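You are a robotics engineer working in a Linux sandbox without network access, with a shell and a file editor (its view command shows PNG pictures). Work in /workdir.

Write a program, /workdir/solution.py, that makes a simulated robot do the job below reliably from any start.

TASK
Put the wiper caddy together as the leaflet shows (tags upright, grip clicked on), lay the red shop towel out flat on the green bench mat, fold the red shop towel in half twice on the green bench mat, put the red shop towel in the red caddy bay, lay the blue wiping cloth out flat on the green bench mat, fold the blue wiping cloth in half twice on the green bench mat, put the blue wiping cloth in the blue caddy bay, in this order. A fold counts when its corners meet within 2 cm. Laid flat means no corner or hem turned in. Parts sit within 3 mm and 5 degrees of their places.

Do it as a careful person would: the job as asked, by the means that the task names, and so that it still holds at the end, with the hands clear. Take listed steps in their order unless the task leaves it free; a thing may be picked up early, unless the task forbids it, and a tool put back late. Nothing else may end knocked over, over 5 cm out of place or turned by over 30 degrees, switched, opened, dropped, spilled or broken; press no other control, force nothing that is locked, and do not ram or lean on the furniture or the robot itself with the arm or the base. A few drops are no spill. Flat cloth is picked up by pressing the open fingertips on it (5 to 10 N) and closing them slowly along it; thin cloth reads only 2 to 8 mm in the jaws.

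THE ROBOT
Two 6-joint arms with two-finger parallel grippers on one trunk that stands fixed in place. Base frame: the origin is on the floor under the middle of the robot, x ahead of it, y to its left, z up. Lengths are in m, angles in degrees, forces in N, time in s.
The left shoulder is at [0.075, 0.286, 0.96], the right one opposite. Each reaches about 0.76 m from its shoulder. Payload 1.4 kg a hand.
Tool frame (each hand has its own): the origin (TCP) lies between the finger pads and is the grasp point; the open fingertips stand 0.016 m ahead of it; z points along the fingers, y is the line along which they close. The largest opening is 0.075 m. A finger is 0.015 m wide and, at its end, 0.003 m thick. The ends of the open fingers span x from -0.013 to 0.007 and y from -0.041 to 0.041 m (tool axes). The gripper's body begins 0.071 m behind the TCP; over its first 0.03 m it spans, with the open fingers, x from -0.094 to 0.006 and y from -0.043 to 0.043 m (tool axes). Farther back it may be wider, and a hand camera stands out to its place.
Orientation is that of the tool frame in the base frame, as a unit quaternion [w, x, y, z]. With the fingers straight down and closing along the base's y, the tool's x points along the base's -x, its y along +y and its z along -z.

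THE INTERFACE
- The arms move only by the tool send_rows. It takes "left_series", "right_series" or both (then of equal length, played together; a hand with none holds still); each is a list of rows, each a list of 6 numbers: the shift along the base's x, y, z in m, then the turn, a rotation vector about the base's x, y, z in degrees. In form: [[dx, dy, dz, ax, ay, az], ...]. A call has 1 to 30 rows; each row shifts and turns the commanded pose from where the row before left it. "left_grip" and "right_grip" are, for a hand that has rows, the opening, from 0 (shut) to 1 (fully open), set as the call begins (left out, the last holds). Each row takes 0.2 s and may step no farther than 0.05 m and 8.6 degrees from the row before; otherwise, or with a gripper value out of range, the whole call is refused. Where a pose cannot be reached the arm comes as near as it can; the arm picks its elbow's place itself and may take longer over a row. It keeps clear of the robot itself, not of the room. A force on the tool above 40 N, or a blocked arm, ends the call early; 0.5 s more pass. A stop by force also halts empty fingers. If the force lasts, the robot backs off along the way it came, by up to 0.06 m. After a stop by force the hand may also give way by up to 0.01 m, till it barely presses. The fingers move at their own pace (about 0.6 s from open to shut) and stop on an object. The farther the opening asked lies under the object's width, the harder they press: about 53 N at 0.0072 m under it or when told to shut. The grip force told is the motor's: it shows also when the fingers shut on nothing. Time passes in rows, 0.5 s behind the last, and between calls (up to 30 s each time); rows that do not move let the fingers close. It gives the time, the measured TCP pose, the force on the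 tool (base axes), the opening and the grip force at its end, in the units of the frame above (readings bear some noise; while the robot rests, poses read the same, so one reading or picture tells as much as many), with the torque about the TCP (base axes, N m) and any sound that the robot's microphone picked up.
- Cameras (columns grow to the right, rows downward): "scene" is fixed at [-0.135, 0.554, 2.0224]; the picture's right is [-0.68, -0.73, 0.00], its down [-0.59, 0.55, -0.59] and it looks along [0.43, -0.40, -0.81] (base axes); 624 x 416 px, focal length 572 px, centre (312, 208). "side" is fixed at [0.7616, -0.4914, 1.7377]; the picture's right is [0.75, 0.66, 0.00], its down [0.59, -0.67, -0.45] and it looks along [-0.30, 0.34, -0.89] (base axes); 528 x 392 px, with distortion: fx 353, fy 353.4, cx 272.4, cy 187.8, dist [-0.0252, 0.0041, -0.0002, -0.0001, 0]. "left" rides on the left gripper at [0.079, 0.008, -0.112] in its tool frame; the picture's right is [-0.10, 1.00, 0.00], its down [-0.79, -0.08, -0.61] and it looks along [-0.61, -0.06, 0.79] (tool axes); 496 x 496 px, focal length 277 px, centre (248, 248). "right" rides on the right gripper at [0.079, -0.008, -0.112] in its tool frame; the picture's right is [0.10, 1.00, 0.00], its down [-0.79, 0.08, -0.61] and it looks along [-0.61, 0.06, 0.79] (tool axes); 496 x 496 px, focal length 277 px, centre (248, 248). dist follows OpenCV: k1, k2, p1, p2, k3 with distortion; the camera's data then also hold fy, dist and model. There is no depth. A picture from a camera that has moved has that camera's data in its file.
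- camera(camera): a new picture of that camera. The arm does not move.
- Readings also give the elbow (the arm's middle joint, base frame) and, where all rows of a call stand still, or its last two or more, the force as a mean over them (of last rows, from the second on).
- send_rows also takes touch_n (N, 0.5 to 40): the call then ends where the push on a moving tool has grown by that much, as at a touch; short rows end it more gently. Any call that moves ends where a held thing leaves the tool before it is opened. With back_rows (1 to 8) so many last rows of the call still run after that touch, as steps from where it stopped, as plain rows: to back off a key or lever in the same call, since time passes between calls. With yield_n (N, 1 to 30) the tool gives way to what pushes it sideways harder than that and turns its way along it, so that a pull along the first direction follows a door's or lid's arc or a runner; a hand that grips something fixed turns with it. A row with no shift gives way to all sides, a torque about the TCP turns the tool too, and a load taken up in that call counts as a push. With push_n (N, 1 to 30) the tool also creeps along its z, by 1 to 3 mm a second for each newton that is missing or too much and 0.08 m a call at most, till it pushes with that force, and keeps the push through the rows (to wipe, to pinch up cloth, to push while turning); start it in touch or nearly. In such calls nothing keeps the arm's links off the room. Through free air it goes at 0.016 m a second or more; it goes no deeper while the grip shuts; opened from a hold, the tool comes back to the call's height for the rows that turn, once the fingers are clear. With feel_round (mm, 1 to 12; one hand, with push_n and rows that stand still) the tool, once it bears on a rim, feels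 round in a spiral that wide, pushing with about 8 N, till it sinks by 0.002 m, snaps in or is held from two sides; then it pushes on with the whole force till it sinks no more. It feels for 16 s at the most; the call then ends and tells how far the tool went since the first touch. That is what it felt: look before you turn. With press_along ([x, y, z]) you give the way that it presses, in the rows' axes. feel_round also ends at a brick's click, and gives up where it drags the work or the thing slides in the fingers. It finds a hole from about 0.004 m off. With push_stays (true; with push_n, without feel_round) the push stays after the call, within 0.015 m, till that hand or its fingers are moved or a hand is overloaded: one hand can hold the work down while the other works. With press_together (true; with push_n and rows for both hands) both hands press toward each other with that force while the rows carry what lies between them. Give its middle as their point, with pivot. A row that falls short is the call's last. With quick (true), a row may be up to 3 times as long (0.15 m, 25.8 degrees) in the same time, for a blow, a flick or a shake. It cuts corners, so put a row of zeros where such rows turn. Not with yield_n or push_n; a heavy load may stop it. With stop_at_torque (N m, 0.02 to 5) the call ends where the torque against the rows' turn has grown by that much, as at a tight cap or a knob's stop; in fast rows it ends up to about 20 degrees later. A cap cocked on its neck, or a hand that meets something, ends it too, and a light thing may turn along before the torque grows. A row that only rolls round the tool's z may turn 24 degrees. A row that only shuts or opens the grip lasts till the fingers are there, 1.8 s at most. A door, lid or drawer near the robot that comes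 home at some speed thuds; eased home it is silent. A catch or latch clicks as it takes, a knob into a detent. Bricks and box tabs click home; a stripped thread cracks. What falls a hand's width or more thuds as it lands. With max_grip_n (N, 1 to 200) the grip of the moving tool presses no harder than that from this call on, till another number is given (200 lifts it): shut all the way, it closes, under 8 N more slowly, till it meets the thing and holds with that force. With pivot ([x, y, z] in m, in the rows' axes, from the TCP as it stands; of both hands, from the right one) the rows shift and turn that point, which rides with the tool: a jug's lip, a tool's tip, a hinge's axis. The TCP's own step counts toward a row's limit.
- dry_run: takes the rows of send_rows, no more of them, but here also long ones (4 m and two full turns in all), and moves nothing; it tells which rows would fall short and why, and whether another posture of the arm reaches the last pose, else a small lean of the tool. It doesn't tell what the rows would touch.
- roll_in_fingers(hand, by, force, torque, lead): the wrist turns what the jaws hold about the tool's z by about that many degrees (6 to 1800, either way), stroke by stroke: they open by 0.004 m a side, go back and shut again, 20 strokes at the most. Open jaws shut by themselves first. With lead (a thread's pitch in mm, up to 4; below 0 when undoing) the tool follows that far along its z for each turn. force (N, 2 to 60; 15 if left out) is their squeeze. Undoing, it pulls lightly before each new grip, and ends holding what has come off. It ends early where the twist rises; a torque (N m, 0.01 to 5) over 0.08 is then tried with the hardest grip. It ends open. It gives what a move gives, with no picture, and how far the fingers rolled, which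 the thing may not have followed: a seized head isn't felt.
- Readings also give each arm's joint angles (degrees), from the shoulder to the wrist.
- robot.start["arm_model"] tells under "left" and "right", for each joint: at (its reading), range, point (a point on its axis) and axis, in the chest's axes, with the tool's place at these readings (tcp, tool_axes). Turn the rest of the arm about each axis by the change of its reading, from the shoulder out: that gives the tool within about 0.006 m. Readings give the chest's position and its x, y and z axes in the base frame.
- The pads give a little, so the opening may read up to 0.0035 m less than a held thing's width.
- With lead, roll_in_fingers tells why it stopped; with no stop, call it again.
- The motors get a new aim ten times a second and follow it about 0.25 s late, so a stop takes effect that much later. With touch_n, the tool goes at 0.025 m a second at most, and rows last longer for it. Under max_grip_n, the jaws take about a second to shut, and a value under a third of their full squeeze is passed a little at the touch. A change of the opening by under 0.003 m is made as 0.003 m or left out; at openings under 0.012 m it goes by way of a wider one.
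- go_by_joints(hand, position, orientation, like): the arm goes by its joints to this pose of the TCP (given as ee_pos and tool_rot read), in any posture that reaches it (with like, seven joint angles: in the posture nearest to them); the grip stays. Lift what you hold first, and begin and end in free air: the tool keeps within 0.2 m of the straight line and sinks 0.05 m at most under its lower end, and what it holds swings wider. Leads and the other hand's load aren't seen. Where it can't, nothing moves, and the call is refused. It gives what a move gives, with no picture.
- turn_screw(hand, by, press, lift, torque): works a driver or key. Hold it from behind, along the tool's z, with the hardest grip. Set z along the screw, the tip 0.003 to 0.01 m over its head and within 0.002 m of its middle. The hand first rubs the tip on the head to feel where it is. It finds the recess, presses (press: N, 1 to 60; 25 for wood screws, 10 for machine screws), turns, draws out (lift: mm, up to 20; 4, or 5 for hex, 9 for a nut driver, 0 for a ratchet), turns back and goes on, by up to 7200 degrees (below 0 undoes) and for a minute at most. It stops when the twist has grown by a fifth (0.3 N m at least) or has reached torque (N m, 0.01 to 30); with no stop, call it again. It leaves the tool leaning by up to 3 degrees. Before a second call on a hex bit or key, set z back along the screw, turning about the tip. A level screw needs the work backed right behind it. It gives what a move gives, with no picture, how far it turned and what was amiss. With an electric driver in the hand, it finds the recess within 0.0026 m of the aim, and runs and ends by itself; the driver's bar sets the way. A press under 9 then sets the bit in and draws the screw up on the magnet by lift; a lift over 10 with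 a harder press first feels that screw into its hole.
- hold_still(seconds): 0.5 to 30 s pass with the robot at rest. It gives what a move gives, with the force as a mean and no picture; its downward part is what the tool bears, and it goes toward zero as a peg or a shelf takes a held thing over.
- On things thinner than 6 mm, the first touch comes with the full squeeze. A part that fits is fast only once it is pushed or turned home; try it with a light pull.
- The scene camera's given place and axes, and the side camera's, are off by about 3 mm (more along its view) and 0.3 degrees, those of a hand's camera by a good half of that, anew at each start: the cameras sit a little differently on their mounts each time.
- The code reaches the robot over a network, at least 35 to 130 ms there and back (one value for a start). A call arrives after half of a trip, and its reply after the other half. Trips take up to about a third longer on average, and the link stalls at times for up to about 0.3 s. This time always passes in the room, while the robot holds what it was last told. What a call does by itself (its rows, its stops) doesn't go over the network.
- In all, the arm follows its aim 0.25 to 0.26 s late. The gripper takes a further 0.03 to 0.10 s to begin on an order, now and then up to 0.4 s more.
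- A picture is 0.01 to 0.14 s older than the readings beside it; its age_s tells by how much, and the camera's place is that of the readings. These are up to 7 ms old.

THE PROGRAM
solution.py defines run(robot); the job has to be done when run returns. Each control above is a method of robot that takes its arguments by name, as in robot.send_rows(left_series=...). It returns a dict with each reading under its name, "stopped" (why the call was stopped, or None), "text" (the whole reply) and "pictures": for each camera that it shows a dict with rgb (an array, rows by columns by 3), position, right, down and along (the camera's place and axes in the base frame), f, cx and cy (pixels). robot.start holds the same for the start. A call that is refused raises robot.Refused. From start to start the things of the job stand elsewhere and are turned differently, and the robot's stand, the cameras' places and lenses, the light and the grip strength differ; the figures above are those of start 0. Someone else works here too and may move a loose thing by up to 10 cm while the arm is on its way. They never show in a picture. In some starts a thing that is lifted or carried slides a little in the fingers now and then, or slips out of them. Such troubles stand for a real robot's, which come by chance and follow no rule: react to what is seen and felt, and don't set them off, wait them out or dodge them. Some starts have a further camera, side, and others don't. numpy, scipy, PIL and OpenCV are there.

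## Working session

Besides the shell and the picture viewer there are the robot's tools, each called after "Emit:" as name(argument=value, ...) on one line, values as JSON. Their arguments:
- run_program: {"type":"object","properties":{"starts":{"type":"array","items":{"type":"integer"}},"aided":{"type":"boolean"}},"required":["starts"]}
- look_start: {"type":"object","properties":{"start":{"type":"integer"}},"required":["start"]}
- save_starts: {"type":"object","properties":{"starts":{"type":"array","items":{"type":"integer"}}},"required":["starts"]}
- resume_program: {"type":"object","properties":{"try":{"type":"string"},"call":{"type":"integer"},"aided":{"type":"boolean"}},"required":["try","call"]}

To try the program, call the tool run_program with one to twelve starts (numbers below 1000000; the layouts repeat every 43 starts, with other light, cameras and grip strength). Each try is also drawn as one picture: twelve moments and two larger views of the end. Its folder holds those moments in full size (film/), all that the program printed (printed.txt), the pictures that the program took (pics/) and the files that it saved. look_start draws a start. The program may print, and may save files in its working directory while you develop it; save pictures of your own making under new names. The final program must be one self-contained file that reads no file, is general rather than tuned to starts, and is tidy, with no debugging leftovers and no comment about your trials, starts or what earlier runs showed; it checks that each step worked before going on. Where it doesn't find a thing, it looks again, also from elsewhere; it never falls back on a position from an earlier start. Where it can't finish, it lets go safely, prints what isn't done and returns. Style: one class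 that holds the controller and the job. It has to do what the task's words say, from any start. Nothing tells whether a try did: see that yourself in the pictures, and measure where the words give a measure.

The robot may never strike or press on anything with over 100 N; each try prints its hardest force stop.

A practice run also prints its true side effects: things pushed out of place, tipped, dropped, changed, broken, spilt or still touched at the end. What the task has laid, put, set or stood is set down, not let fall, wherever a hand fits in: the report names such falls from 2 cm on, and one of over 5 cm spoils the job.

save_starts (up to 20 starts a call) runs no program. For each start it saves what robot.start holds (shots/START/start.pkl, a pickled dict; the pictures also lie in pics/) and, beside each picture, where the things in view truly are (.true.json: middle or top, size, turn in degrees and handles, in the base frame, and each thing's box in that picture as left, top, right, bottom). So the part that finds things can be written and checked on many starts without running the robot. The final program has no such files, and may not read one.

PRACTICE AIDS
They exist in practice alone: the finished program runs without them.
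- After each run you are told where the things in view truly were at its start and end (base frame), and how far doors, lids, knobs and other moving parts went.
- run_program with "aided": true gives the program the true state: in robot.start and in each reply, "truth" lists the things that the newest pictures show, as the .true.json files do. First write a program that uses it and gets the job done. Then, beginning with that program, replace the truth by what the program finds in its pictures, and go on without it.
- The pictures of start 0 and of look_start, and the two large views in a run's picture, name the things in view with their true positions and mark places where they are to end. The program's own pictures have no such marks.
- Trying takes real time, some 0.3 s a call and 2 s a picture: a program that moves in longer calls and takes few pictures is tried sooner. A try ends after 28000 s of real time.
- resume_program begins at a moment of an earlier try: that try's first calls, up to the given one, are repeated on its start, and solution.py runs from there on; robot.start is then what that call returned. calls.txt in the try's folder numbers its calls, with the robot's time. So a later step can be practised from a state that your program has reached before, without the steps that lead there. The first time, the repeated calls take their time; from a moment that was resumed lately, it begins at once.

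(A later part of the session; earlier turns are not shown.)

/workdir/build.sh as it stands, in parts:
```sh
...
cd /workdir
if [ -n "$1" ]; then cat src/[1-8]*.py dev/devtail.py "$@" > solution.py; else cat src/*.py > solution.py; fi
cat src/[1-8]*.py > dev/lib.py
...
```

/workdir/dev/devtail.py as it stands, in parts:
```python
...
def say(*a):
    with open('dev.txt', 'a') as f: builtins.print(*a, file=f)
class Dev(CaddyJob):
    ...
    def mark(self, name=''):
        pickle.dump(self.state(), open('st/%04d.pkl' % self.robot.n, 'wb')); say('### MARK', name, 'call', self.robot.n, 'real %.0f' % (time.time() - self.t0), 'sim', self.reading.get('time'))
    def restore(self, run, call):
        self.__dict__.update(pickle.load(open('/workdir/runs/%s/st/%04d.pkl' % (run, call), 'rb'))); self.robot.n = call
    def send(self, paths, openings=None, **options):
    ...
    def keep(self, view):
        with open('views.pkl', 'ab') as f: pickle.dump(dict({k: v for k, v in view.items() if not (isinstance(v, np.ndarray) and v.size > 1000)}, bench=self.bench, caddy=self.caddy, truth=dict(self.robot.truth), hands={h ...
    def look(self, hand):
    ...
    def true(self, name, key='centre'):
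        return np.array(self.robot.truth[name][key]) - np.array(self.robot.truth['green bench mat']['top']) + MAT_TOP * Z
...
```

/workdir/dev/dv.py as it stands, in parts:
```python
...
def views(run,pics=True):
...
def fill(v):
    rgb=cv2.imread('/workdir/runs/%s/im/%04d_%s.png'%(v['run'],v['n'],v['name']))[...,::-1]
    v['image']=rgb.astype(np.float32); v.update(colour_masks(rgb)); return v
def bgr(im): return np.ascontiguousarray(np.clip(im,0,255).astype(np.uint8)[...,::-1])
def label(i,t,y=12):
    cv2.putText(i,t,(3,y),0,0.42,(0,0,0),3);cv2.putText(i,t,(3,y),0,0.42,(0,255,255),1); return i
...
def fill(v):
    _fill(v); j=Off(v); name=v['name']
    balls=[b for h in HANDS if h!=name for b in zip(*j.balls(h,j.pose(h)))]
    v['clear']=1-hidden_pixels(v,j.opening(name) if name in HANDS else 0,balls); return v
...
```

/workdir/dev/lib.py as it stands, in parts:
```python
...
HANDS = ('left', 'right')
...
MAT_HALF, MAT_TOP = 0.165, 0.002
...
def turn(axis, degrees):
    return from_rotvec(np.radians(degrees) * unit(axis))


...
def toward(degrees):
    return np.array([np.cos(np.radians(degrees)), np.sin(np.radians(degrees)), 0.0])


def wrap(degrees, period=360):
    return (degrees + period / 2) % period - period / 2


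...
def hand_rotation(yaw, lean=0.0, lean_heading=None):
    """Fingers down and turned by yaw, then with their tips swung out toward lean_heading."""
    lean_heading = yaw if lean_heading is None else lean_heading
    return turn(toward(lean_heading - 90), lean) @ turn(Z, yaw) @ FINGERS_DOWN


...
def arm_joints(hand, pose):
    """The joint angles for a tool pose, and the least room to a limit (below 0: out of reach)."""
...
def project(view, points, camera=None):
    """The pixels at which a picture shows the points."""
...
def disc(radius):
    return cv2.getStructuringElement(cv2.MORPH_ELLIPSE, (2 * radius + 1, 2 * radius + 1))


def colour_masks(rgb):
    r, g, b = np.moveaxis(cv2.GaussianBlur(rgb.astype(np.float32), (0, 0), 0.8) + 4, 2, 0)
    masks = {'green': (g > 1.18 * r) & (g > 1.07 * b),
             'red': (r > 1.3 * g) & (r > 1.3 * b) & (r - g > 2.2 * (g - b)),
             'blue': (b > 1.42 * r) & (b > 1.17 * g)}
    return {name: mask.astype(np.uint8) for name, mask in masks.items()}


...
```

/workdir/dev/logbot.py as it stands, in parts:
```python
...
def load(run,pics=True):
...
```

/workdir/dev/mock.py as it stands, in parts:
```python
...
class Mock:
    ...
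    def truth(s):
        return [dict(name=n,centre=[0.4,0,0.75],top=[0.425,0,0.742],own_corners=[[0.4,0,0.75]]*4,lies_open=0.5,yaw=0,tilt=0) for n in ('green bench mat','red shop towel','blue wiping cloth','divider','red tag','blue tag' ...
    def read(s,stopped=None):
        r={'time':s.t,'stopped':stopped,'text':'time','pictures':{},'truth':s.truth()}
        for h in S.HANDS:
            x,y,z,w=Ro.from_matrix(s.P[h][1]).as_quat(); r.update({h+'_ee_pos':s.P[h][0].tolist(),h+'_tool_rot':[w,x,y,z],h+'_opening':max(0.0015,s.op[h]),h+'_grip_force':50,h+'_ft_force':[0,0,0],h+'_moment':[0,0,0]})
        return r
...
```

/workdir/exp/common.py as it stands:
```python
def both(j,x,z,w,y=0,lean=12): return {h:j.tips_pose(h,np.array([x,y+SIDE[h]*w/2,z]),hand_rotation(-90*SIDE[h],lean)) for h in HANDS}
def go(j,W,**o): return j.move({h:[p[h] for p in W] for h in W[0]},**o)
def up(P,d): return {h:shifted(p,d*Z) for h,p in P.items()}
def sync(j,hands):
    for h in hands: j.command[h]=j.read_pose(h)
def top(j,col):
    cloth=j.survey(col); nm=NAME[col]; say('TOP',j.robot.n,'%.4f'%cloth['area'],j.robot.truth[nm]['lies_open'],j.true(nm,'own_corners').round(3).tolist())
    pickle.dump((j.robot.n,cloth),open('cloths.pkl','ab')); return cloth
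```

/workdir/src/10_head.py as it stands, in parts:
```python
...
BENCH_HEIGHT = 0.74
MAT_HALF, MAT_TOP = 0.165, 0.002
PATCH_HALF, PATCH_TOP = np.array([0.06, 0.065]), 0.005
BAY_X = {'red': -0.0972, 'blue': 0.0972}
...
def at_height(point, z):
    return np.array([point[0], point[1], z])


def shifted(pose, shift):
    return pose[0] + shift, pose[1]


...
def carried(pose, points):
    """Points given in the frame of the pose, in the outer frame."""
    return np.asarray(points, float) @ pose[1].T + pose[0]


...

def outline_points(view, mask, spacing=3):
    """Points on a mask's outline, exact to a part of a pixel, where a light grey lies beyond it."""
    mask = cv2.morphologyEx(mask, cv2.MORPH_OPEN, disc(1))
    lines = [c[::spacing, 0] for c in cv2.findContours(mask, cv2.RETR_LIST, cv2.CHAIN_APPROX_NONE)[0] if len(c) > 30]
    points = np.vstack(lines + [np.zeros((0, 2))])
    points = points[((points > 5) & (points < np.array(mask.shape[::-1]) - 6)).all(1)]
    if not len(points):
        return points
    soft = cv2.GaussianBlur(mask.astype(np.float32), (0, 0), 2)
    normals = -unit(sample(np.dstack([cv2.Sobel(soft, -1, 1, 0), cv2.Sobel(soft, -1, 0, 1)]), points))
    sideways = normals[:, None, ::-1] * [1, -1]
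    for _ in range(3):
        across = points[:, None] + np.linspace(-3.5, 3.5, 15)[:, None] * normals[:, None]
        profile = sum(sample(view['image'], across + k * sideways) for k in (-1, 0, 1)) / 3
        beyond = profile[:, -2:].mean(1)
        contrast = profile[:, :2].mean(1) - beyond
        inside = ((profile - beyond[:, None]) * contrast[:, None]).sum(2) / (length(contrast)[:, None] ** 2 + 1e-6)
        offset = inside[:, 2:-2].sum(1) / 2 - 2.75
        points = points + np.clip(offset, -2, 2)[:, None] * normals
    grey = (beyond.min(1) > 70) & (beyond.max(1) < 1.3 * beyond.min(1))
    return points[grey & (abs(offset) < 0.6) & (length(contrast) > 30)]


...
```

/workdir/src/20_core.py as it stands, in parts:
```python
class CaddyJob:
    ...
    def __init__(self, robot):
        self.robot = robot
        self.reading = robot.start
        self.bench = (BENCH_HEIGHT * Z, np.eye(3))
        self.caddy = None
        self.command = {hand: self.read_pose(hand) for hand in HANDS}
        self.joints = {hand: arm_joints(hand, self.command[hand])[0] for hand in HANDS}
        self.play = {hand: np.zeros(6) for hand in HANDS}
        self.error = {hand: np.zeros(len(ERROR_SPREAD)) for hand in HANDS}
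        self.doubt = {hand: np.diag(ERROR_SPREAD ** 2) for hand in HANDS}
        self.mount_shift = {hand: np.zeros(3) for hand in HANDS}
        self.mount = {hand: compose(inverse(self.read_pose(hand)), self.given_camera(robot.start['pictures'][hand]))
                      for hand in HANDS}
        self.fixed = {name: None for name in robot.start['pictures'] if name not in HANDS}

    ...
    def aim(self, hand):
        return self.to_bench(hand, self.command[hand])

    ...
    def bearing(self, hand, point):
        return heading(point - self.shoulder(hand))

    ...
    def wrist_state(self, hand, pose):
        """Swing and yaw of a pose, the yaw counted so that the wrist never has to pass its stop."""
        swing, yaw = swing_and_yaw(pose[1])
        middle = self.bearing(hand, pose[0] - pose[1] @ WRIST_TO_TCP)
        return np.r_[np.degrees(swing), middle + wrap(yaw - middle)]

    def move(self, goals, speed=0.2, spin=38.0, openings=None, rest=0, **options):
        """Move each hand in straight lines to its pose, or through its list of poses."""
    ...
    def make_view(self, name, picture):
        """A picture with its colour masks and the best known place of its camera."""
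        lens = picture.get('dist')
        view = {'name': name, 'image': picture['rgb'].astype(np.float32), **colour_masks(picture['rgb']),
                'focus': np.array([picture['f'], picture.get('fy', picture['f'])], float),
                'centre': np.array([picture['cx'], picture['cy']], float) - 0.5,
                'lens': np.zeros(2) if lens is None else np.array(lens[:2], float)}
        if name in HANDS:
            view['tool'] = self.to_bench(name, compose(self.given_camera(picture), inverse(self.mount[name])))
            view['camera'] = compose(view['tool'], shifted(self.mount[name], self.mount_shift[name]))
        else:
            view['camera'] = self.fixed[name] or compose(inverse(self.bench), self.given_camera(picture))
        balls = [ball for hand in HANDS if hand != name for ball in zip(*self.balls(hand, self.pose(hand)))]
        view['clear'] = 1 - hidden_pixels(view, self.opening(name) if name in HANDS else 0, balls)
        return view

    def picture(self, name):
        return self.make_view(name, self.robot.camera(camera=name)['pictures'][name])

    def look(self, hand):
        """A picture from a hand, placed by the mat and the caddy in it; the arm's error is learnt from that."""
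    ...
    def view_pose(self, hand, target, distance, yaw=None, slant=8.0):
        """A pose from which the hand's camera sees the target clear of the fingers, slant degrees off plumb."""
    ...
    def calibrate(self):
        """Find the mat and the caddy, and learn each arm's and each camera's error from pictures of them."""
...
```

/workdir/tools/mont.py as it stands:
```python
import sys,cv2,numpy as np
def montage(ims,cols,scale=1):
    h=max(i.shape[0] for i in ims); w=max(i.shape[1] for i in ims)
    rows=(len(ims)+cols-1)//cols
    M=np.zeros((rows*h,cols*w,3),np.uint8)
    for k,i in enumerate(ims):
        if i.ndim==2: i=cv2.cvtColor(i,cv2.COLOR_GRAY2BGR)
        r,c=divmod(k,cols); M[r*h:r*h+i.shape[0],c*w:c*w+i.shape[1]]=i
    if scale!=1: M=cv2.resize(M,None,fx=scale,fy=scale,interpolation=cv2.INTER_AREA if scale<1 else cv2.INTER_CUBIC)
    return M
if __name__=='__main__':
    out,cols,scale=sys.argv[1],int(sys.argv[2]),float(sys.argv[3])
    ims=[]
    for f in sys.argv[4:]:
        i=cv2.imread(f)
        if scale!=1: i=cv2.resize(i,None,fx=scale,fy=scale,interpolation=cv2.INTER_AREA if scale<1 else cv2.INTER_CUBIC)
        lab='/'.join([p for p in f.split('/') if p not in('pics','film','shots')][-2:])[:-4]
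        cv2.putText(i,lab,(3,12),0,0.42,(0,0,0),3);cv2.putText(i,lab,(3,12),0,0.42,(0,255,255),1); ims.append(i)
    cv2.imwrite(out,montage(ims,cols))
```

View /workdir/v/a.png

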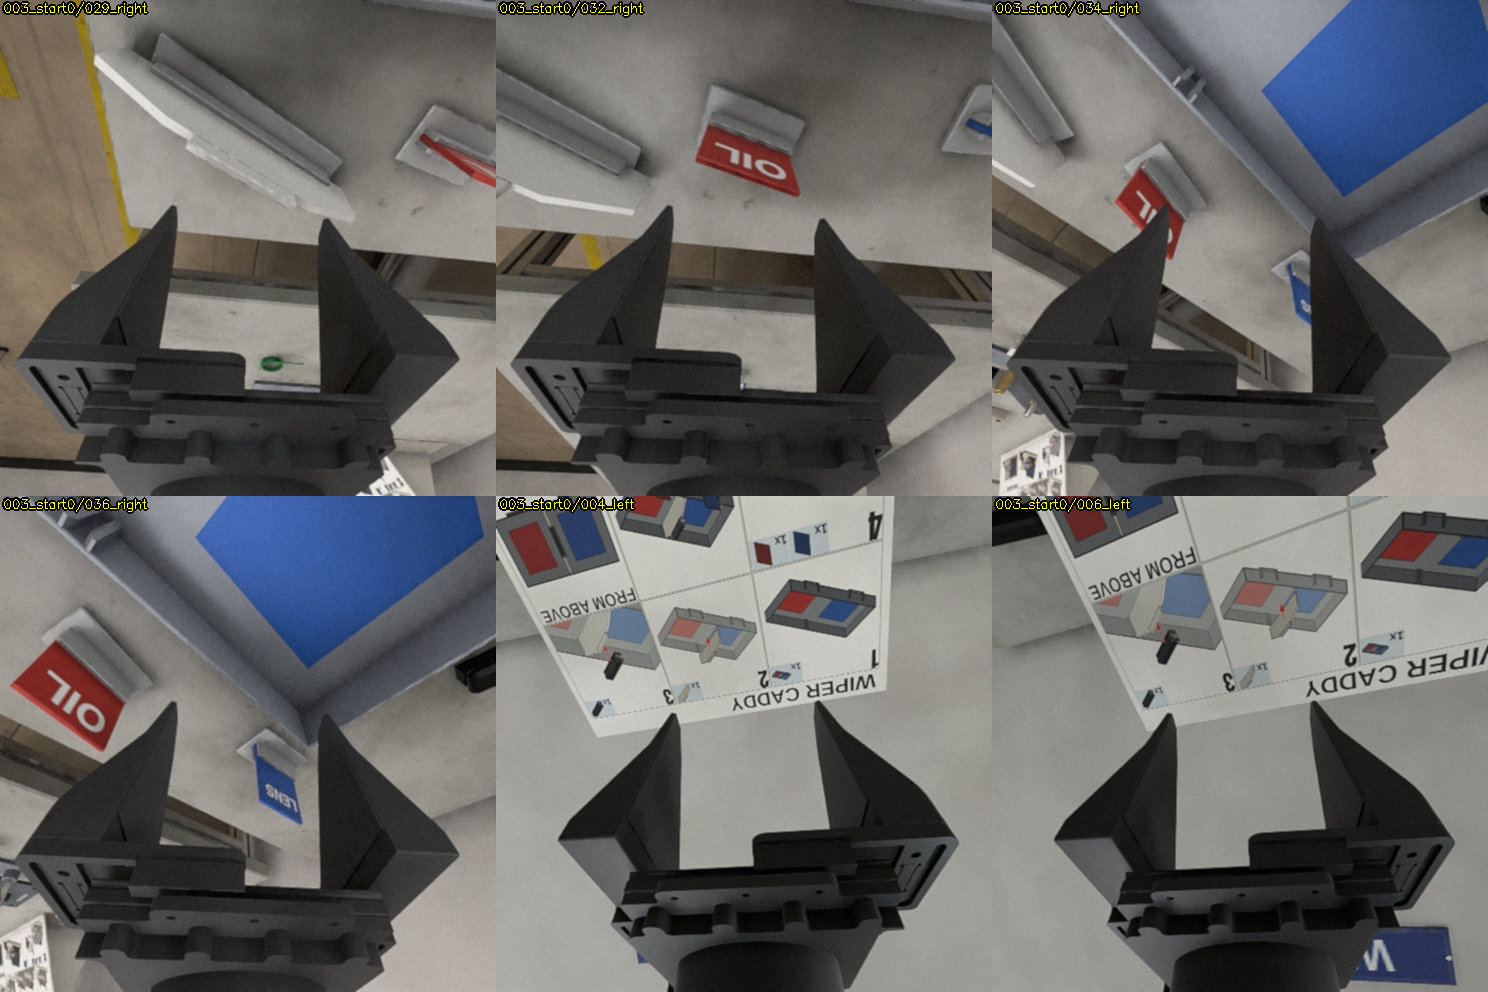

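```bash
cd /workdir && cat > dev/parts.py <<'EOF'
import json,glob,numpy as np
def things(s):
    T={}
    for f in glob.glob('/workdir/shots/%d/pics/*.true.json'%s):
        for t in json.load(open(f))['things']: T[t['name']]=t
    return T
if __name__=='__main__':
    names=set()
    for s in range(32):
        T=things(s); names|=set(T); o='%2d mat %s cad %s'%(s,T['green bench mat']['top'][:2],T['wiper caddy']['centre'][:2])
        for n in ('divider','red tag','blue tag','carry grip'):
            if n not in T: o+=' | %s ?'%n[0]; continue
            c=np.array(T[n]['centre'][:2]); d=c-[0.06,-0.3]; b=np.degrees(np.arctan2(d[1],d[0]))
            o+=' | %s %.2f %+.2f r%.2f %+3.0f'%(n[0],*(c-T['green bench mat']['top'][:2]),np.hypot(*d),(T[n]['yaw']-b+90)%180-90)
        L=[t for n,t in T.items() if 'leaf' in n]
        if L: o+=' | L %s %s'%((np.array(L[0]['centre'][:2])-T['green bench mat']['top'][:2]).round(2),L[0]['yaw'])
        print(o)
    print(names,L)
EOF
python3 dev/parts.py
```

```text
 0 mat [0.425, 0.0] cad [0.465, -0.301] | d -0.08 -0.49 r0.34  +8 | r 0.08 -0.48 r0.48  +8 | b 0.26 -0.46 r0.64 +15 | c 0.30 -0.23 r0.67 +76
 1 mat [0.425, 0.0] cad [0.465, -0.301] | d -0.06 -0.46 r0.35 +26 | r 0.10 -0.50 r0.51 +53 | b 0.23 -0.49 r0.63 +13 | c 0.34 -0.28 r0.70 -70
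 2 mat [0.425, 0.0] cad [0.465, -0.301] | d -0.06 -0.47 r0.35 +37 | r 0.10 -0.45 r0.48 +13 | b 0.21 -0.50 r0.60 -11 | c 0.21 -0.03 r0.63 +52
 3 mat [0.425, 0.0] cad [0.465, -0.301] | d -0.07 -0.46 r0.34 +24 | r 0.10 -0.46 r0.49  +3 | b 0.32 -0.40 r0.70 +39 | c 0.24 -0.06 r0.65 +69
 4 mat [0.425, -0.05] cad [0.465, -0.351] | d -0.08 -0.47 r0.36 +38 | r 0.08 -0.46 r0.49 +31 | b 0.17 -0.47 r0.58 +15 | c 0.20 +0.03 r0.63 -82
 5 mat [0.425, 0.0] cad [0.465, -0.301] | d -0.08 -0.50 r0.35 +17 | r 0.08 -0.49 r0.48 +49 | b 0.22 -0.48 r0.62 +41 | c 0.22 -0.11 r0.61 -89
 6 mat [0.425, 0.0] cad [0.465, -0.301] | d -0.07 -0.49 r0.35 +13 | r 0.08 -0.49 r0.48 +30 | b 0.19 -0.48 r0.58  -4 | c 0.18 -0.11 r0.58 +68
 7 mat [0.425, 0.0] cad [0.465, -0.301] | d -0.07 -0.49 r0.35 +54 | r 0.10 -0.46 r0.49 +24 | b 0.28 -0.46 r0.66 +23 | c 0.20 -0.14 r0.58 +41
 8 mat [0.375, -0.05] cad [0.415, -0.351] | d -0.06 -0.47 r0.33 +48 | r 0.10 -0.46 r0.47 +27 | b 0.20 -0.49 r0.56 +31 | c 0.20 -0.11 r0.54 +45
 9 mat [0.425, 0.0] cad [0.465, -0.301] | d -0.07 -0.46 r0.33 +35 | r 0.08 -0.45 r0.47 +18 | b 0.28 -0.39 r0.66  +1 | c 0.18 -0.11 r0.58 -17
10 mat [0.425, 0.0] cad [0.465, -0.301] | d -0.06 -0.47 r0.35 +25 | r 0.10 -0.48 r0.50 +32 | b 0.23 -0.46 r0.61  -5 | c 0.18 -0.01 r0.62 +20
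11 mat [0.375, -0.15] cad [0.415, -0.451] | d -0.04 -0.51 r0.45 +50 | r 0.09 -0.45 r0.51 +37 | b 0.29 -0.40 r0.65 +36 | c 0.18 +0.00 r0.52 +21
12 mat [0.375, -0.05] cad [0.415, -0.351] | d -0.07 -0.46 r0.33 +34 | r 0.10 -0.46 r0.47 +31 | b 0.30 -0.36 r0.62 +23 | c 0.19 -0.10 r0.53 -30
13 mat [0.425, -0.05] cad [0.465, -0.351] | d -0.05 -0.46 r0.38 +35 | r 0.10 -0.47 r0.51 +26 | b 0.30 -0.44 r0.69 +39 | c 0.20 -0.01 r0.61 -88
14 mat [0.425, 0.0] cad [0.465, -0.301] | d -0.06 -0.47 r0.34 +42 | r 0.10 -0.46 r0.49 +30 | b 0.19 -0.51 r0.60 +52 | c 0.20 -0.08 r0.60 +67
15 mat [0.425, 0.0] cad [0.465, -0.301] | d -0.07 -0.47 r0.34 +26 | r 0.09 -0.45 r0.48 +17 | b 0.24 -0.45 r0.62  +6 | c 0.20 -0.07 r0.61 +69
16 mat [0.425, 0.0] cad [0.465, -0.301] | d -0.08 -0.50 r0.35 +29 | r 0.10 -0.46 r0.49 +11 | b 0.32 -0.42 r0.70 -14 | c 0.21 -0.07 r0.62 +60
17 mat [0.425, 0.0] cad [0.465, -0.301] | d -0.05 -0.50 r0.37 +15 | r 0.11 -0.48 r0.50 +27 | b 0.27 -0.46 r0.66 +24 | c 0.22 -0.11 r0.62 +75
18 mat [0.425, 0.0] cad [0.465, -0.301] | d -0.06 -0.50 r0.36  +2 | r 0.10 -0.49 r0.50 -11 | b 0.22 -0.47 r0.61 +35 | c 0.22 -0.06 r0.64 +68
19 mat [0.425, 0.0] cad [0.465, -0.301] | d -0.07 -0.49 r0.36 +18 | r 0.09 -0.50 r0.49 +33 | b 0.20 -0.50 r0.60  +2 | c 0.30 -0.25 r0.66 -35 | L [0.33 0.07] -98.0
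20 mat [0.425, 0.0] cad [0.465, -0.301] | d -0.07 -0.46 r0.34 +23 | r 0.10 -0.47 r0.49 +26 | b 0.27 -0.45 r0.66 +25 | c 0.20 -0.07 r0.61 +45
21 mat [0.425, 0.0] cad [0.465, -0.301] | d -0.06 -0.48 r0.35 +33 | r 0.10 -0.46 r0.49 +22 | b 0.07 -0.54 r0.50 +53 | c 0.24 -0.13 r0.63 +66
22 mat [0.425, -0.05] cad [0.465, -0.351] | d -0.06 -0.48 r0.38 +28 | r 0.10 -0.50 r0.53 +34 | b 0.21 -0.49 r0.63 -13 | c 0.16 -0.10 r0.54 +57
23 mat [0.425, 0.0] cad [0.465, -0.301] | d -0.06 -0.48 r0.35 +47 | r 0.09 -0.47 r0.48 +45 | b 0.24 -0.47 r0.63  -0 | c 0.19 -0.03 r0.61 -15
24 mat [0.425, 0.0] cad [0.465, -0.301] | d -0.05 -0.49 r0.37 +41 | r 0.10 -0.46 r0.49 +11 | b 0.31 -0.40 r0.68 -26 | c 0.20 -0.02 r0.63 -82
25 mat [0.375, -0.15] cad [0.415, -0.451] | d -0.08 -0.47 r0.40 +51 | r 0.09 -0.50 r0.53 +57 | b 0.19 -0.51 r0.62 +26 | c 0.31 -0.33 r0.65 -16
26 mat [0.425, 0.0] cad [0.465, -0.301] | d -0.06 -0.49 r0.36 +39 | r 0.10 -0.48 r0.50 +35 | b 0.23 -0.46 r0.61  -1 | c 0.24 -0.04 r0.66 -56
27 mat [0.425, 0.0] cad [0.465, -0.301] | d -0.05 -0.50 r0.37  +7 | r 0.09 -0.46 r0.48 +18 | b 0.26 -0.48 r0.64  +2 | c 0.25 -0.10 r0.65 +62
28 mat [0.425, 0.0] cad [0.465, -0.301] | d -0.07 -0.47 r0.34 +50 | r 0.11 -0.48 r0.51 +31 | b 0.22 -0.48 r0.61 +22 | c 0.22 -0.05 r0.64 +73
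29 mat [0.425, 0.0] cad [0.465, -0.301] | d -0.06 -0.47 r0.35 +47 | r 0.09 -0.45 r0.47 +16 | b 0.24 -0.48 r0.63 +19 | c 0.20 -0.02 r0.63  -1
30 mat [0.425, 0.0] cad [0.465, -0.301] | d -0.07 -0.46 r0.34 +23 | r 0.08 -0.45 r0.47 +18 | b 0.10 -0.52 r0.52 +29 | c 0.22 -0.09 r0.62 +69
31 mat [0.425, 0.0] cad [0.465, -0.301] | d -0.08 -0.49 r0.34  +7 | r 0.06 -0.47 r0.46 +19 | b 0.32 -0.36 r0.69 -18 | c 0.24 -0.04 r0.66 +68
{'blue wiping cloth', 'leaflet', 'blue tag', 'second tag stand', 'green bench mat', 'divider stand', 'red caddy bay', 'blue caddy bay', 'first tag stand', 'carry grip', 'wiper caddy', 'red tag', 'divider', 'red shop towel', 'spacer sleeve', 'return spring'} []
```

```bash
cd /workdir && cat > dev/t15.py <<'EOF'
from dv import *
from parts import things
def rot(yaw,lean,roll): return turn(toward(yaw),roll)@hand_rotation(yaw,lean)
for s in range(32):
    T=things(s); o='%2d'%s
    for n,z in (('divider',0.075),('red tag',0.068),('blue tag',0.068),('carry grip',0.024)):
        c=np.array(T[n]['centre']); c[2]=0.74+z; best=None
        for h in (HANDS if n=='carry grip' else ['right']):
          for yaw in (T[n]['yaw'],T[n]['yaw']+180):
            for lean in range(-30,70,3):
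                for roll in (range(-45,46,3) if n=='carry grip' else [0]):
                    cost=abs(lean)*0.3+abs(roll)
                    if best and cost>=best[0]: continue
                    q,room=arm_joints(h,(c,rot(yaw,lean,roll)))
                    if room>np.radians(4): best=(cost,h[0],int(wrap(yaw)),lean,roll)
        o+=' | %s %s'%(n[0],best and best[1:])
    print(o)
EOF
cd dev && python3 t15.py
```

```text
 0 | d ('r', -26, 0, 0) | r ('r', -14, 3, 0) | b ('r', 1, 42, 0) | c ('r', -98, 0, 36)
 1 | d ('r', -1, 0, 0) | r ('r', 30, 6, 0) | b ('r', -4, 39, 0) | c ('r', 112, 0, -45)
 2 | d ('r', 8, 0, 0) | r ('r', -5, 3, 0) | b ('r', -30, 33, 0) | c ('r', 78, 57, 0)
 3 | d ('r', -4, 0, 0) | r ('r', -16, 3, 0) | b None | c ('r', -90, 0, 30)
 4 | d ('r', 1, 0, 0) | r ('r', 6, 3, 0) | b ('r', -7, 27, 0) | c ('l', -56, 45, 0)
 5 | d ('r', -18, 0, 0) | r ('r', 26, 0, 0) | b ('r', 24, 42, 0) | c ('r', -71, 0, 21)
 6 | d ('r', -19, 0, 0) | r ('r', 7, 3, 0) | b ('r', -22, 27, 0) | c ('r', -93, -3, 9)
 7 | d ('r', 21, 0, 0) | r ('r', 5, 6, 0) | b ('r', 9, 48, 0) | c ('r', 57, 30, 0)
 8 | d ('r', 8, 0, 0) | r ('r', 0, 0, 0) | b ('r', 6, 24, 0) | c ('r', 60, 15, 0)
 9 | d ('r', 7, 0, 0) | r ('r', 0, 0, 0) | b ('r', -7, 45, 0) | c ('r', 2, 27, 0)
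10 | d ('r', -4, 0, 0) | r ('r', 10, 6, 0) | b ('r', -20, 33, 0) | c ('r', 48, 36, 0)
11 | d ('r', -2, 0, 0) | r ('r', 0, 9, 0) | b ('r', 14, 51, 0) | c ('r', 38, 9, 0)
12 | d ('r', -6, 0, 0) | r ('r', 5, 0, 0) | b ('r', 12, 36, 0) | c ('r', -14, 12, 0)
13 | d ('r', 1, 0, 0) | r ('r', 0, 9, 0) | b ('r', 23, 69, 0) | c ('l', -65, 54, 0)
14 | d ('r', 13, 0, 0) | r ('r', 11, 3, 0) | b ('r', 32, 42, 0) | c ('r', -92, 0, 15)
15 | d ('r', -3, 0, 0) | r ('r', -2, 3, 0) | b ('r', -8, 36, 0) | c ('r', -89, -3, 18)
16 | d ('r', -6, 0, 0) | r ('r', -8, 3, 0) | b ('r', -24, 57, 0) | c ('r', -98, -24, 9)
17 | d ('r', -17, 0, 0) | r ('r', 6, 9, 0) | b ('r', 10, 48, 0) | c ('r', -87, 0, 21)
18 | d ('r', -31, 0, 0) | r ('r', -33, 6, 0) | b ('r', 18, 36, 0) | c ('r', -90, -3, 24)
19 | d ('r', -15, 0, 0) | r ('r', 9, 6, 0) | b ('r', -18, 30, 0) | c ('r', -31, 54, 0)
20 | d ('r', -5, 0, 0) | r ('r', 6, 3, 0) | b ('r', 12, 48, 0) | c ('r', 67, 42, 0)
21 | d ('r', 2, 0, 0) | r ('r', 3, 6, 0) | b ('r', 24, 3, 0) | c ('r', -98, -6, 21)
22 | d ('r', -9, 0, 0) | r ('r', 6, 15, 0) | b ('r', -36, 39, 0) | c ('r', 73, 21, 0)
23 | d ('r', 16, 0, 0) | r ('r', 24, 0, 0) | b ('r', -16, 36, 0) | c ('r', 11, 33, 0)
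24 | d ('r', 10, 0, 0) | r ('r', -8, 6, 0) | b ('r', -34, 57, 0) | c ('l', -55, 45, 0)
25 | d ('r', -2, 0, 0) | r ('r', 16, 18, 0) | b ('r', -9, 39, 0) | c ('r', -32, 42, 0)
26 | d ('r', 7, 0, 0) | r ('r', 14, 6, 0) | b ('r', -16, 33, 0) | c ('l', -33, 57, 0)
27 | d ('r', -25, 0, 0) | r ('r', -2, 3, 0) | b ('r', -14, 42, 0) | c ('r', -100, -21, 21)
28 | d ('r', 20, 0, 0) | r ('r', 10, 9, 0) | b ('r', 5, 33, 0) | c ('r', -84, -6, 24)
29 | d ('r', 18, 0, 0) | r ('r', -2, 0, 0) | b ('r', 2, 39, 0) | c ('r', 25, 36, 0)
30 | d ('r', -4, 0, 0) | r ('r', 0, 0, 0) | b ('r', 3, 12, 0) | c ('r', -91, -3, 21)
31 | d ('r', -27, 0, 0) | r ('r', -3, 0, 0) | b ('r', -23, 54, 0) | c ('r', -88, -6, 30)
```

```bash
cd /workdir && grep -E "look" runs/016_start10/dev.txt | head -16; cat > dev/t16.py <<'EOF'
from dv import *
V=views(sys.argv[1],False); ims=[]
for n in map(int,sys.argv[2:]):
    v=fill(V[n]); im=bgr(v['image'])
    for c,col in (('green',(0,255,0)),('red',(0,255,255)),('blue',(255,255,0))):
        cv2.drawContours(im,cv2.findContours(v[c],cv2.RETR_LIST,cv2.CHAIN_APPROX_NONE)[0],-1,col,1)
    sq=np.array([[1,1,0],[-1,1,0],[-1,-1,0],[1,-1,0]])*MAT_HALF
    cv2.polylines(im,[project(v,sq).astype(np.int32)],True,(255,0,255),1)
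    ims.append(label(im,str(n)))
cv2.imwrite('/workdir/v/a.png',montage(ims,4,0.7))
EOF
cd dev; python3 t16.py 016_start10 $(grep -E " look " ../runs/016_start10/dev.txt | head -10 | tail -8 | cut -d' ' -f1)
```

```text
8 look left support 159 innov [-5.  -6.3  7.1] [-4.32 -4.65  1.32] 
10 look left support 184 innov [-3.5  5.1 -7.6] [ 0.68  0.1  -0.2 ] 
12 look left support 186 innov [-1.   1.3 -1.2] [-0.07  0.    0.14] 
14 look left support 203 innov [-4.4  0.  -1.3] [-0.01 -0.11 -0.32] 
17 look right support 0 innov [-0.4 -0.1  0.1] [-0.04  0.04  0.06] 
19 look right support 0 innov [-0.9  0.2  0.3] [-0.08 -0.03  0.02] 
21 look right support 0 innov [-0.3 -0.1 -0. ] [-0.08  0.09 -0.2 ] 
23 look right support 0 innov [-0.9  0.7 -0.4] [0.02 0.02 0.05] 
25 look right support 0 innov [-0.4  0.2  0.2] [-0.09  0.09  0.12] 
26 look right support 196 innov [31.2  4.3 -2.3] [ 0.32  4.   -1.63] caddy [  69.  -316.2] 0.21
32 look left support 144 innov [1.5 0.2 0.1] [-0.05 -0.15 -0.05] caddy [  69.  -316.2] 0.21
44 look left support 160 innov [ 0.5 -0.   0.1] [-0.09  0.06  0.09] caddy [  68.7 -315.9] 0.18
45 look right support 198 innov [  1.2 -11.1  -3.1] [-0.26  0.5  -0.4 ] caddy [  68.5 -313.7] 0.08
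63 look left support 1 innov [ 0.4 -0.6  0.2] [-0.22 -0.37 -0.14] caddy [  68.5 -313.7] 0.08
64 look right support 201 innov [-0.4 -0.6  0.3] [-0.09  0.01  0.03] caddy [  68.6 -312.9] 0.14
66 look left support 4 innov [-0.8  0.1 -3.4] [ 0.13  0.41 -0.01] caddy [  68.6 -312.9] 0.14
```

View /workdir/v/a.png

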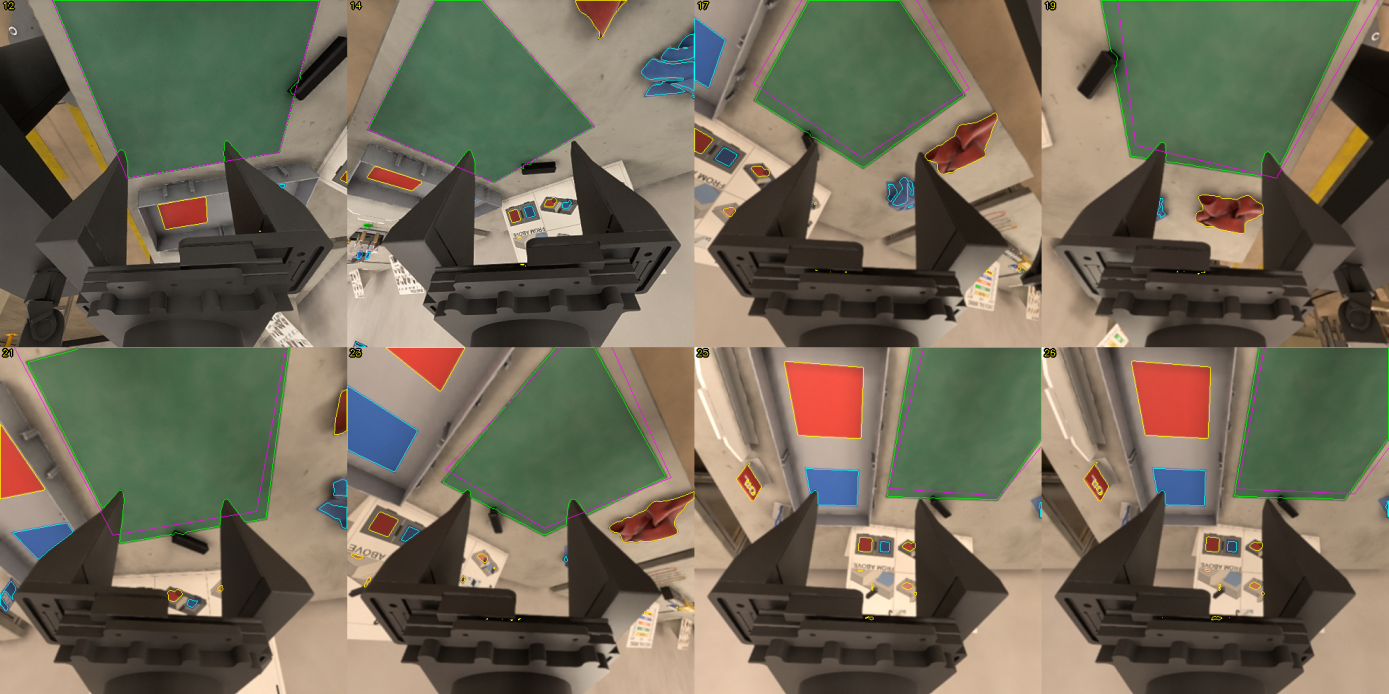

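```bash
cd /workdir && cat > dev/t17.py <<'EOF'
from dv import *
def cast(rgb):
    green=cv2.morphologyEx(colour_masks(rgb)['green'],cv2.MORPH_OPEN,disc(6))
    ring=rgb[cv2.dilate(green,disc(8))>cv2.dilate(green,disc(4))].astype(float)
    ring=ring[(ring.min(1)>60)&(ring.max(1)<1.7*ring.min(1))]
    return (np.median(ring/ring[:,1:2],0),np.median(rgb[green>0],0),np.median(ring,0)) if len(ring)>200 else None
for run in ['016_start%d'%s for s in range(12)]+['015_start%d'%s for s in range(12,24)]:
    V=views(run,False); C={}
    for n,v in V.items():
        if n>110: break
        c=cast(cv2.imread('/workdir/runs/%s/im/%04d_%s.png'%(run,n,v['name']))[...,::-1])
        if c is not None: C.setdefault(v['name'],[]).append(np.r_[c[0][[0,2]],(c[1]/c[1][1]/c[0])[[0,2]],c[2][1]/100])
    print(run,*['%s %s sd%s'%(k[:2],np.median(c,0).round(2),np.std(c,0)[:2].round(2)) for k,c in sorted(C.items()) if k!='side'])
EOF
cd dev; python3 t17.py
```

```text
016_start0 le [0.99 0.95 0.63 0.86 1.28] sd[0. 0.] ri [1.02 0.95 0.63 0.86 1.28] sd[0.01 0.  ] sc [1.04 0.94 0.63 0.86 1.31] sd[0. 0.]
016_start1 le [0.97 0.98 0.63 0.87 1.61] sd[0. 0.] ri [0.99 0.97 0.63 0.86 1.4 ] sd[0. 0.] sc [0.98 0.98 0.64 0.87 1.59] sd[0. 0.]
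016_start2 le [1.04 0.9  0.64 0.86 1.4 ] sd[0. 0.] ri [1.02 0.92 0.64 0.86 1.54] sd[0. 0.] sc [1.03 0.93 0.64 0.86 1.44] sd[0. 0.]
016_start3 le [1.02 0.95 0.64 0.87 1.47] sd[0.   0.01] ri [1.06 0.91 0.63 0.86 1.34] sd[0. 0.] sc [0.98 0.97 0.66 0.86 1.49] sd[0. 0.]
016_start4 le [0.99 0.91 0.64 0.86 1.41] sd[0. 0.] ri [1.1  0.87 0.65 0.86 1.37] sd[0. 0.] sc [1.05 0.9  0.63 0.86 1.43] sd[0. 0.]
016_start5 le [1.01 0.9  0.64 0.86 1.56] sd[0. 0.] ri [1.03 0.9  0.64 0.86 1.46] sd[0. 0.] sc [1.01 0.91 0.64 0.85 1.32] sd[0. 0.]
016_start6 le [1.03 0.91 0.63 0.86 1.39] sd[0. 0.] ri [1.1  0.85 0.64 0.86 1.33] sd[0. 0.] sc [0.99 0.92 0.67 0.87 1.46] sd[0. 0.]
016_start7 le [1.   0.97 0.64 0.87 1.68] sd[0.01 0.01] ri [1.01 0.96 0.64 0.86 1.31] sd[0. 0.] sc [0.98 0.98 0.65 0.87 1.62] sd[0. 0.]
016_start8 le [1.01 0.95 0.63 0.86 1.36] sd[0. 0.] ri [1.   0.94 0.64 0.86 1.42] sd[0. 0.] sc [0.99 0.98 0.64 0.83 1.68] sd[0. 0.]
016_start9 le [1.04 0.88 0.63 0.86 1.33] sd[0. 0.] ri [1.07 0.89 0.64 0.86 1.42] sd[0. 0.] sc [1.05 0.89 0.63 0.85 1.35] sd[0. 0.]
016_start10 le [1.08 0.89 0.63 0.86 1.43] sd[0. 0.] ri [1.15 0.84 0.65 0.86 1.46] sd[0. 0.] sc [1.   0.94 0.63 0.84 1.58] sd[0. 0.]
016_start11 le [1.07 0.86 0.63 0.85 1.18] sd[0.01 0.01] ri [1.03 0.88 0.63 0.86 1.26] sd[0. 0.] sc [1.1  0.87 0.68 0.88 1.03] sd[0. 0.]
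015_start12 le [0.96 0.96 0.63 0.86 1.67] sd[0. 0.] ri [1.02 0.92 0.65 0.87 1.64] sd[0. 0.] sc [1.03 0.93 0.66 0.87 1.46] sd[0. 0.]
015_start13 le [1.   0.93 0.63 0.86 1.4 ] sd[0. 0.] ri [0.97 0.96 0.64 0.87 1.43] sd[0. 0.] sc [0.99 0.95 0.66 0.86 1.11] sd[0. 0.]
015_start14 le [1.   0.93 0.63 0.86 1.42] sd[0. 0.] ri [0.98 0.94 0.64 0.86 1.43] sd[0. 0.] sc [0.98 0.96 0.68 0.88 1.28] sd[0. 0.]
015_start15 le [1.03 0.88 0.63 0.86 1.31] sd[0.01 0.  ] ri [1.04 0.93 0.64 0.86 1.43] sd[0. 0.] sc [1.01 0.91 0.63 0.86 1.56] sd[0. 0.]
015_start16 le [1.01 0.95 0.63 0.86 1.5 ] sd[0. 0.] ri [1.03 0.95 0.64 0.86 1.38] sd[0. 0.] sc [1.03 0.93 0.63 0.85 1.33] sd[0. 0.]
015_start17 le [0.99 0.96 0.63 0.86 1.34] sd[0. 0.] ri [1.02 0.93 0.64 0.87 1.43] sd[0. 0.] sc [1.04 0.92 0.65 0.87 1.32] sd[0. 0.]
015_start18 le [1.03 0.91 0.63 0.86 1.54] sd[0. 0.] ri [1.   0.94 0.64 0.87 1.5 ] sd[0. 0.] sc [1.   0.95 0.64 0.83 1.35] sd[0. 0.]
015_start19 le [1.03 0.9  0.64 0.86 1.6 ] sd[0.02 0.06] ri [1.01 0.89 0.64 0.86 1.48] sd[0.01 0.02] sc [1.01 0.92 0.66 0.87 1.62] sd[0. 0.]
015_start20 le [1.08 0.86 0.63 0.86 1.51] sd[0. 0.] ri [1.11 0.85 0.64 0.86 1.4 ] sd[0. 0.] sc [1.04 0.89 0.68 0.87 1.25] sd[0. 0.]
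015_start21 le [1.08 0.85 0.65 0.86 1.56] sd[0.05 0.08] ri [1.1  0.85 0.65 0.86 1.46] sd[0.   0.01] sc [1.07 0.86 0.64 0.86 1.64] sd[0. 0.]
015_start22 le [0.98 0.97 0.63 0.86 1.35] sd[0. 0.] ri [1.05 0.91 0.64 0.86 1.47] sd[0. 0.] sc [1.07 0.93 0.65 0.87 1.54] sd[0. 0.]
015_start23 le [1.01 0.94 0.63 0.86 1.49] sd[0. 0.] ri [1.03 0.94 0.64 0.86 1.39] sd[0.   0.01] sc [1.04 0.94 0.65 0.87 1.4 ] sd[0. 0.]
```

```bash
cd /workdir && python3 - <<'EOF'
import re
p='src/10_head.py'; s=open(p).read()
s=s.replace("MAT_HALF, MAT_TOP = 0.165, 0.002\n","MAT_HALF, MAT_TOP, MAT_COLOUR = 0.165, 0.002, np.array([0.65, 1.0, 0.8])\n")
s=s.replace('''def outline_points(''','''def white_balance(image):
    """The gains that give the mat its own colour; all 1 if the image shows too little of it."""
    mat = image[cv2.erode(colour_masks(image)['green'], disc(4)) > 0]
    return MAT_COLOUR / np.median(mat / mat[:, 1:2], 0) if len(mat) > 2000 else np.ones(3)


def outline_points(''')
open(p,'w').write(s)
p='src/20_core.py'; s=open(p).read()
s=s.replace("""        self.fixed = {name""","""        self.gains = {name: np.ones(3, np.float32) for name in robot.start['pictures']}
        self.fixed = {name""")
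s=s.replace("""        view = {'name': name, 'image': picture['rgb'].astype(np.float32), **colour_masks(picture['rgb']),""","""        self.gains[name] *= white_balance(picture['rgb'] * self.gains[name])
        image = picture['rgb'] * self.gains[name]
        view = {'name': name, 'image': image, **colour_masks(image),""")
open(p,'w').write(s)
p='dev/devtail.py'; s=open(p).read()
s=s.replace("bench=self.bench, caddy","gain=self.gains[view['name']].copy(), bench=self.bench, caddy")
s=s.replace("'rb'))); self.robot.n = call","'rb'))); self.robot.n = call; self.__dict__.setdefault('gains', {n: np.ones(3, np.float32) for n in ('left','right','scene','side')})")
open(p,'w').write(s)
p='dev/dv.py'; s=open(p).read()
s=s.replace("v['image']=rgb.astype(np.float32); v.update(colour_masks(rgb))","v['image']=rgb.astype(np.float32)*v.get('gain',1); v.update(colour_masks(v['image']))")
open(p,'w').write(s)
EOF
cat > exp/e10.py <<'EOF'
def run(robot):
    j=Dev(robot); j.calibrate(); j.mark('cal'); R='right'
    def shot(tag,h,t,d,yaw,slant):
        p=j.view_pose(h,t,d,yaw,slant); a=j.aim(h)
        j.move({h:[(at_height(a[0],max(a[0][2],0.125)),a[1]),(at_height(p[0],max(p[0][2],0.125)),p[1]),p]},openings={h:0.03}); v=j.look(h); say('SHOT',tag,v['n'],j.wrist_state(h,p).round())
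    shot('wide',R,(-0.02,-0.48,0.03),0.36,-70,25); shot('wide',R,(0.15,-0.46,0.03),0.38,-50,30); shot('wide',R,(0.25,-0.35,0.03),0.4,None,30); shot('wide',R,(0.22,-0.1,0.0),0.4,None,30)
    P={n:j.true(n) for n in ('divider','red tag','blue tag','carry grip')}; Yw={n:j.robot.truth[n]['yaw'] for n in P}
    g=P['carry grip']; shot('grip',R,g,0.24,None,30); shot('grip',R,g,0.22,j.bearing(R,g)-70,30)
    shot('blue',R,at_height(P['blue tag'],0.06),0.22,Yw['blue tag'],30); shot('blue',R,at_height(P['blue tag'],0.06),0.22,Yw['blue tag']-50,35)
    for n,k in (('red tag','red'),('divider','div')):
        t=at_height(P[n],0.065)
        for dy,sl in ((45,40),(0,25),(-50,35),(-90,45))[::1 if k=='red' else -1]: shot(k,R,t,0.2,Yw[n]+dy,sl)
    if int(os.getcwd().split('start')[-1])<3:
        C=lambda *p: carried(j.caddy,p)
        shot('slot',R,C(0,-0.095,0.04),0.175,-90,5); shot('slot',R,C(0,-0.095,0.04),0.16,-30,30); shot('slot',R,C(0,0.095,0.04),0.165,90,5); shot('slot',R,C(0,0.095,0.04),0.14,90,35); shot('slot',R,C(0,0.095,0.04),0.14,10,40)
        shot('pocket',R,C(0.097,0.105,0.04),0.15,0,30); shot('pocket',R,C(-0.097,0.105,0.04),0.165,-90,3); shot('pocket',R,C(-0.097,0.105,0.03),0.14,-90,50); shot('pocket',R,C(0.097,0.105,0.03),0.14,-90,50)
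    j.move({R:shifted(j.aim(R),0.1*Z)}); j.mark('end')
EOF
./build.sh exp/common.py exp/e10.py && python3 dev/mock.py 0 && grep -c SHOT /tmp/mock/x_start0/dev.txt
```

```text
ok sim 103 real 8
25
```

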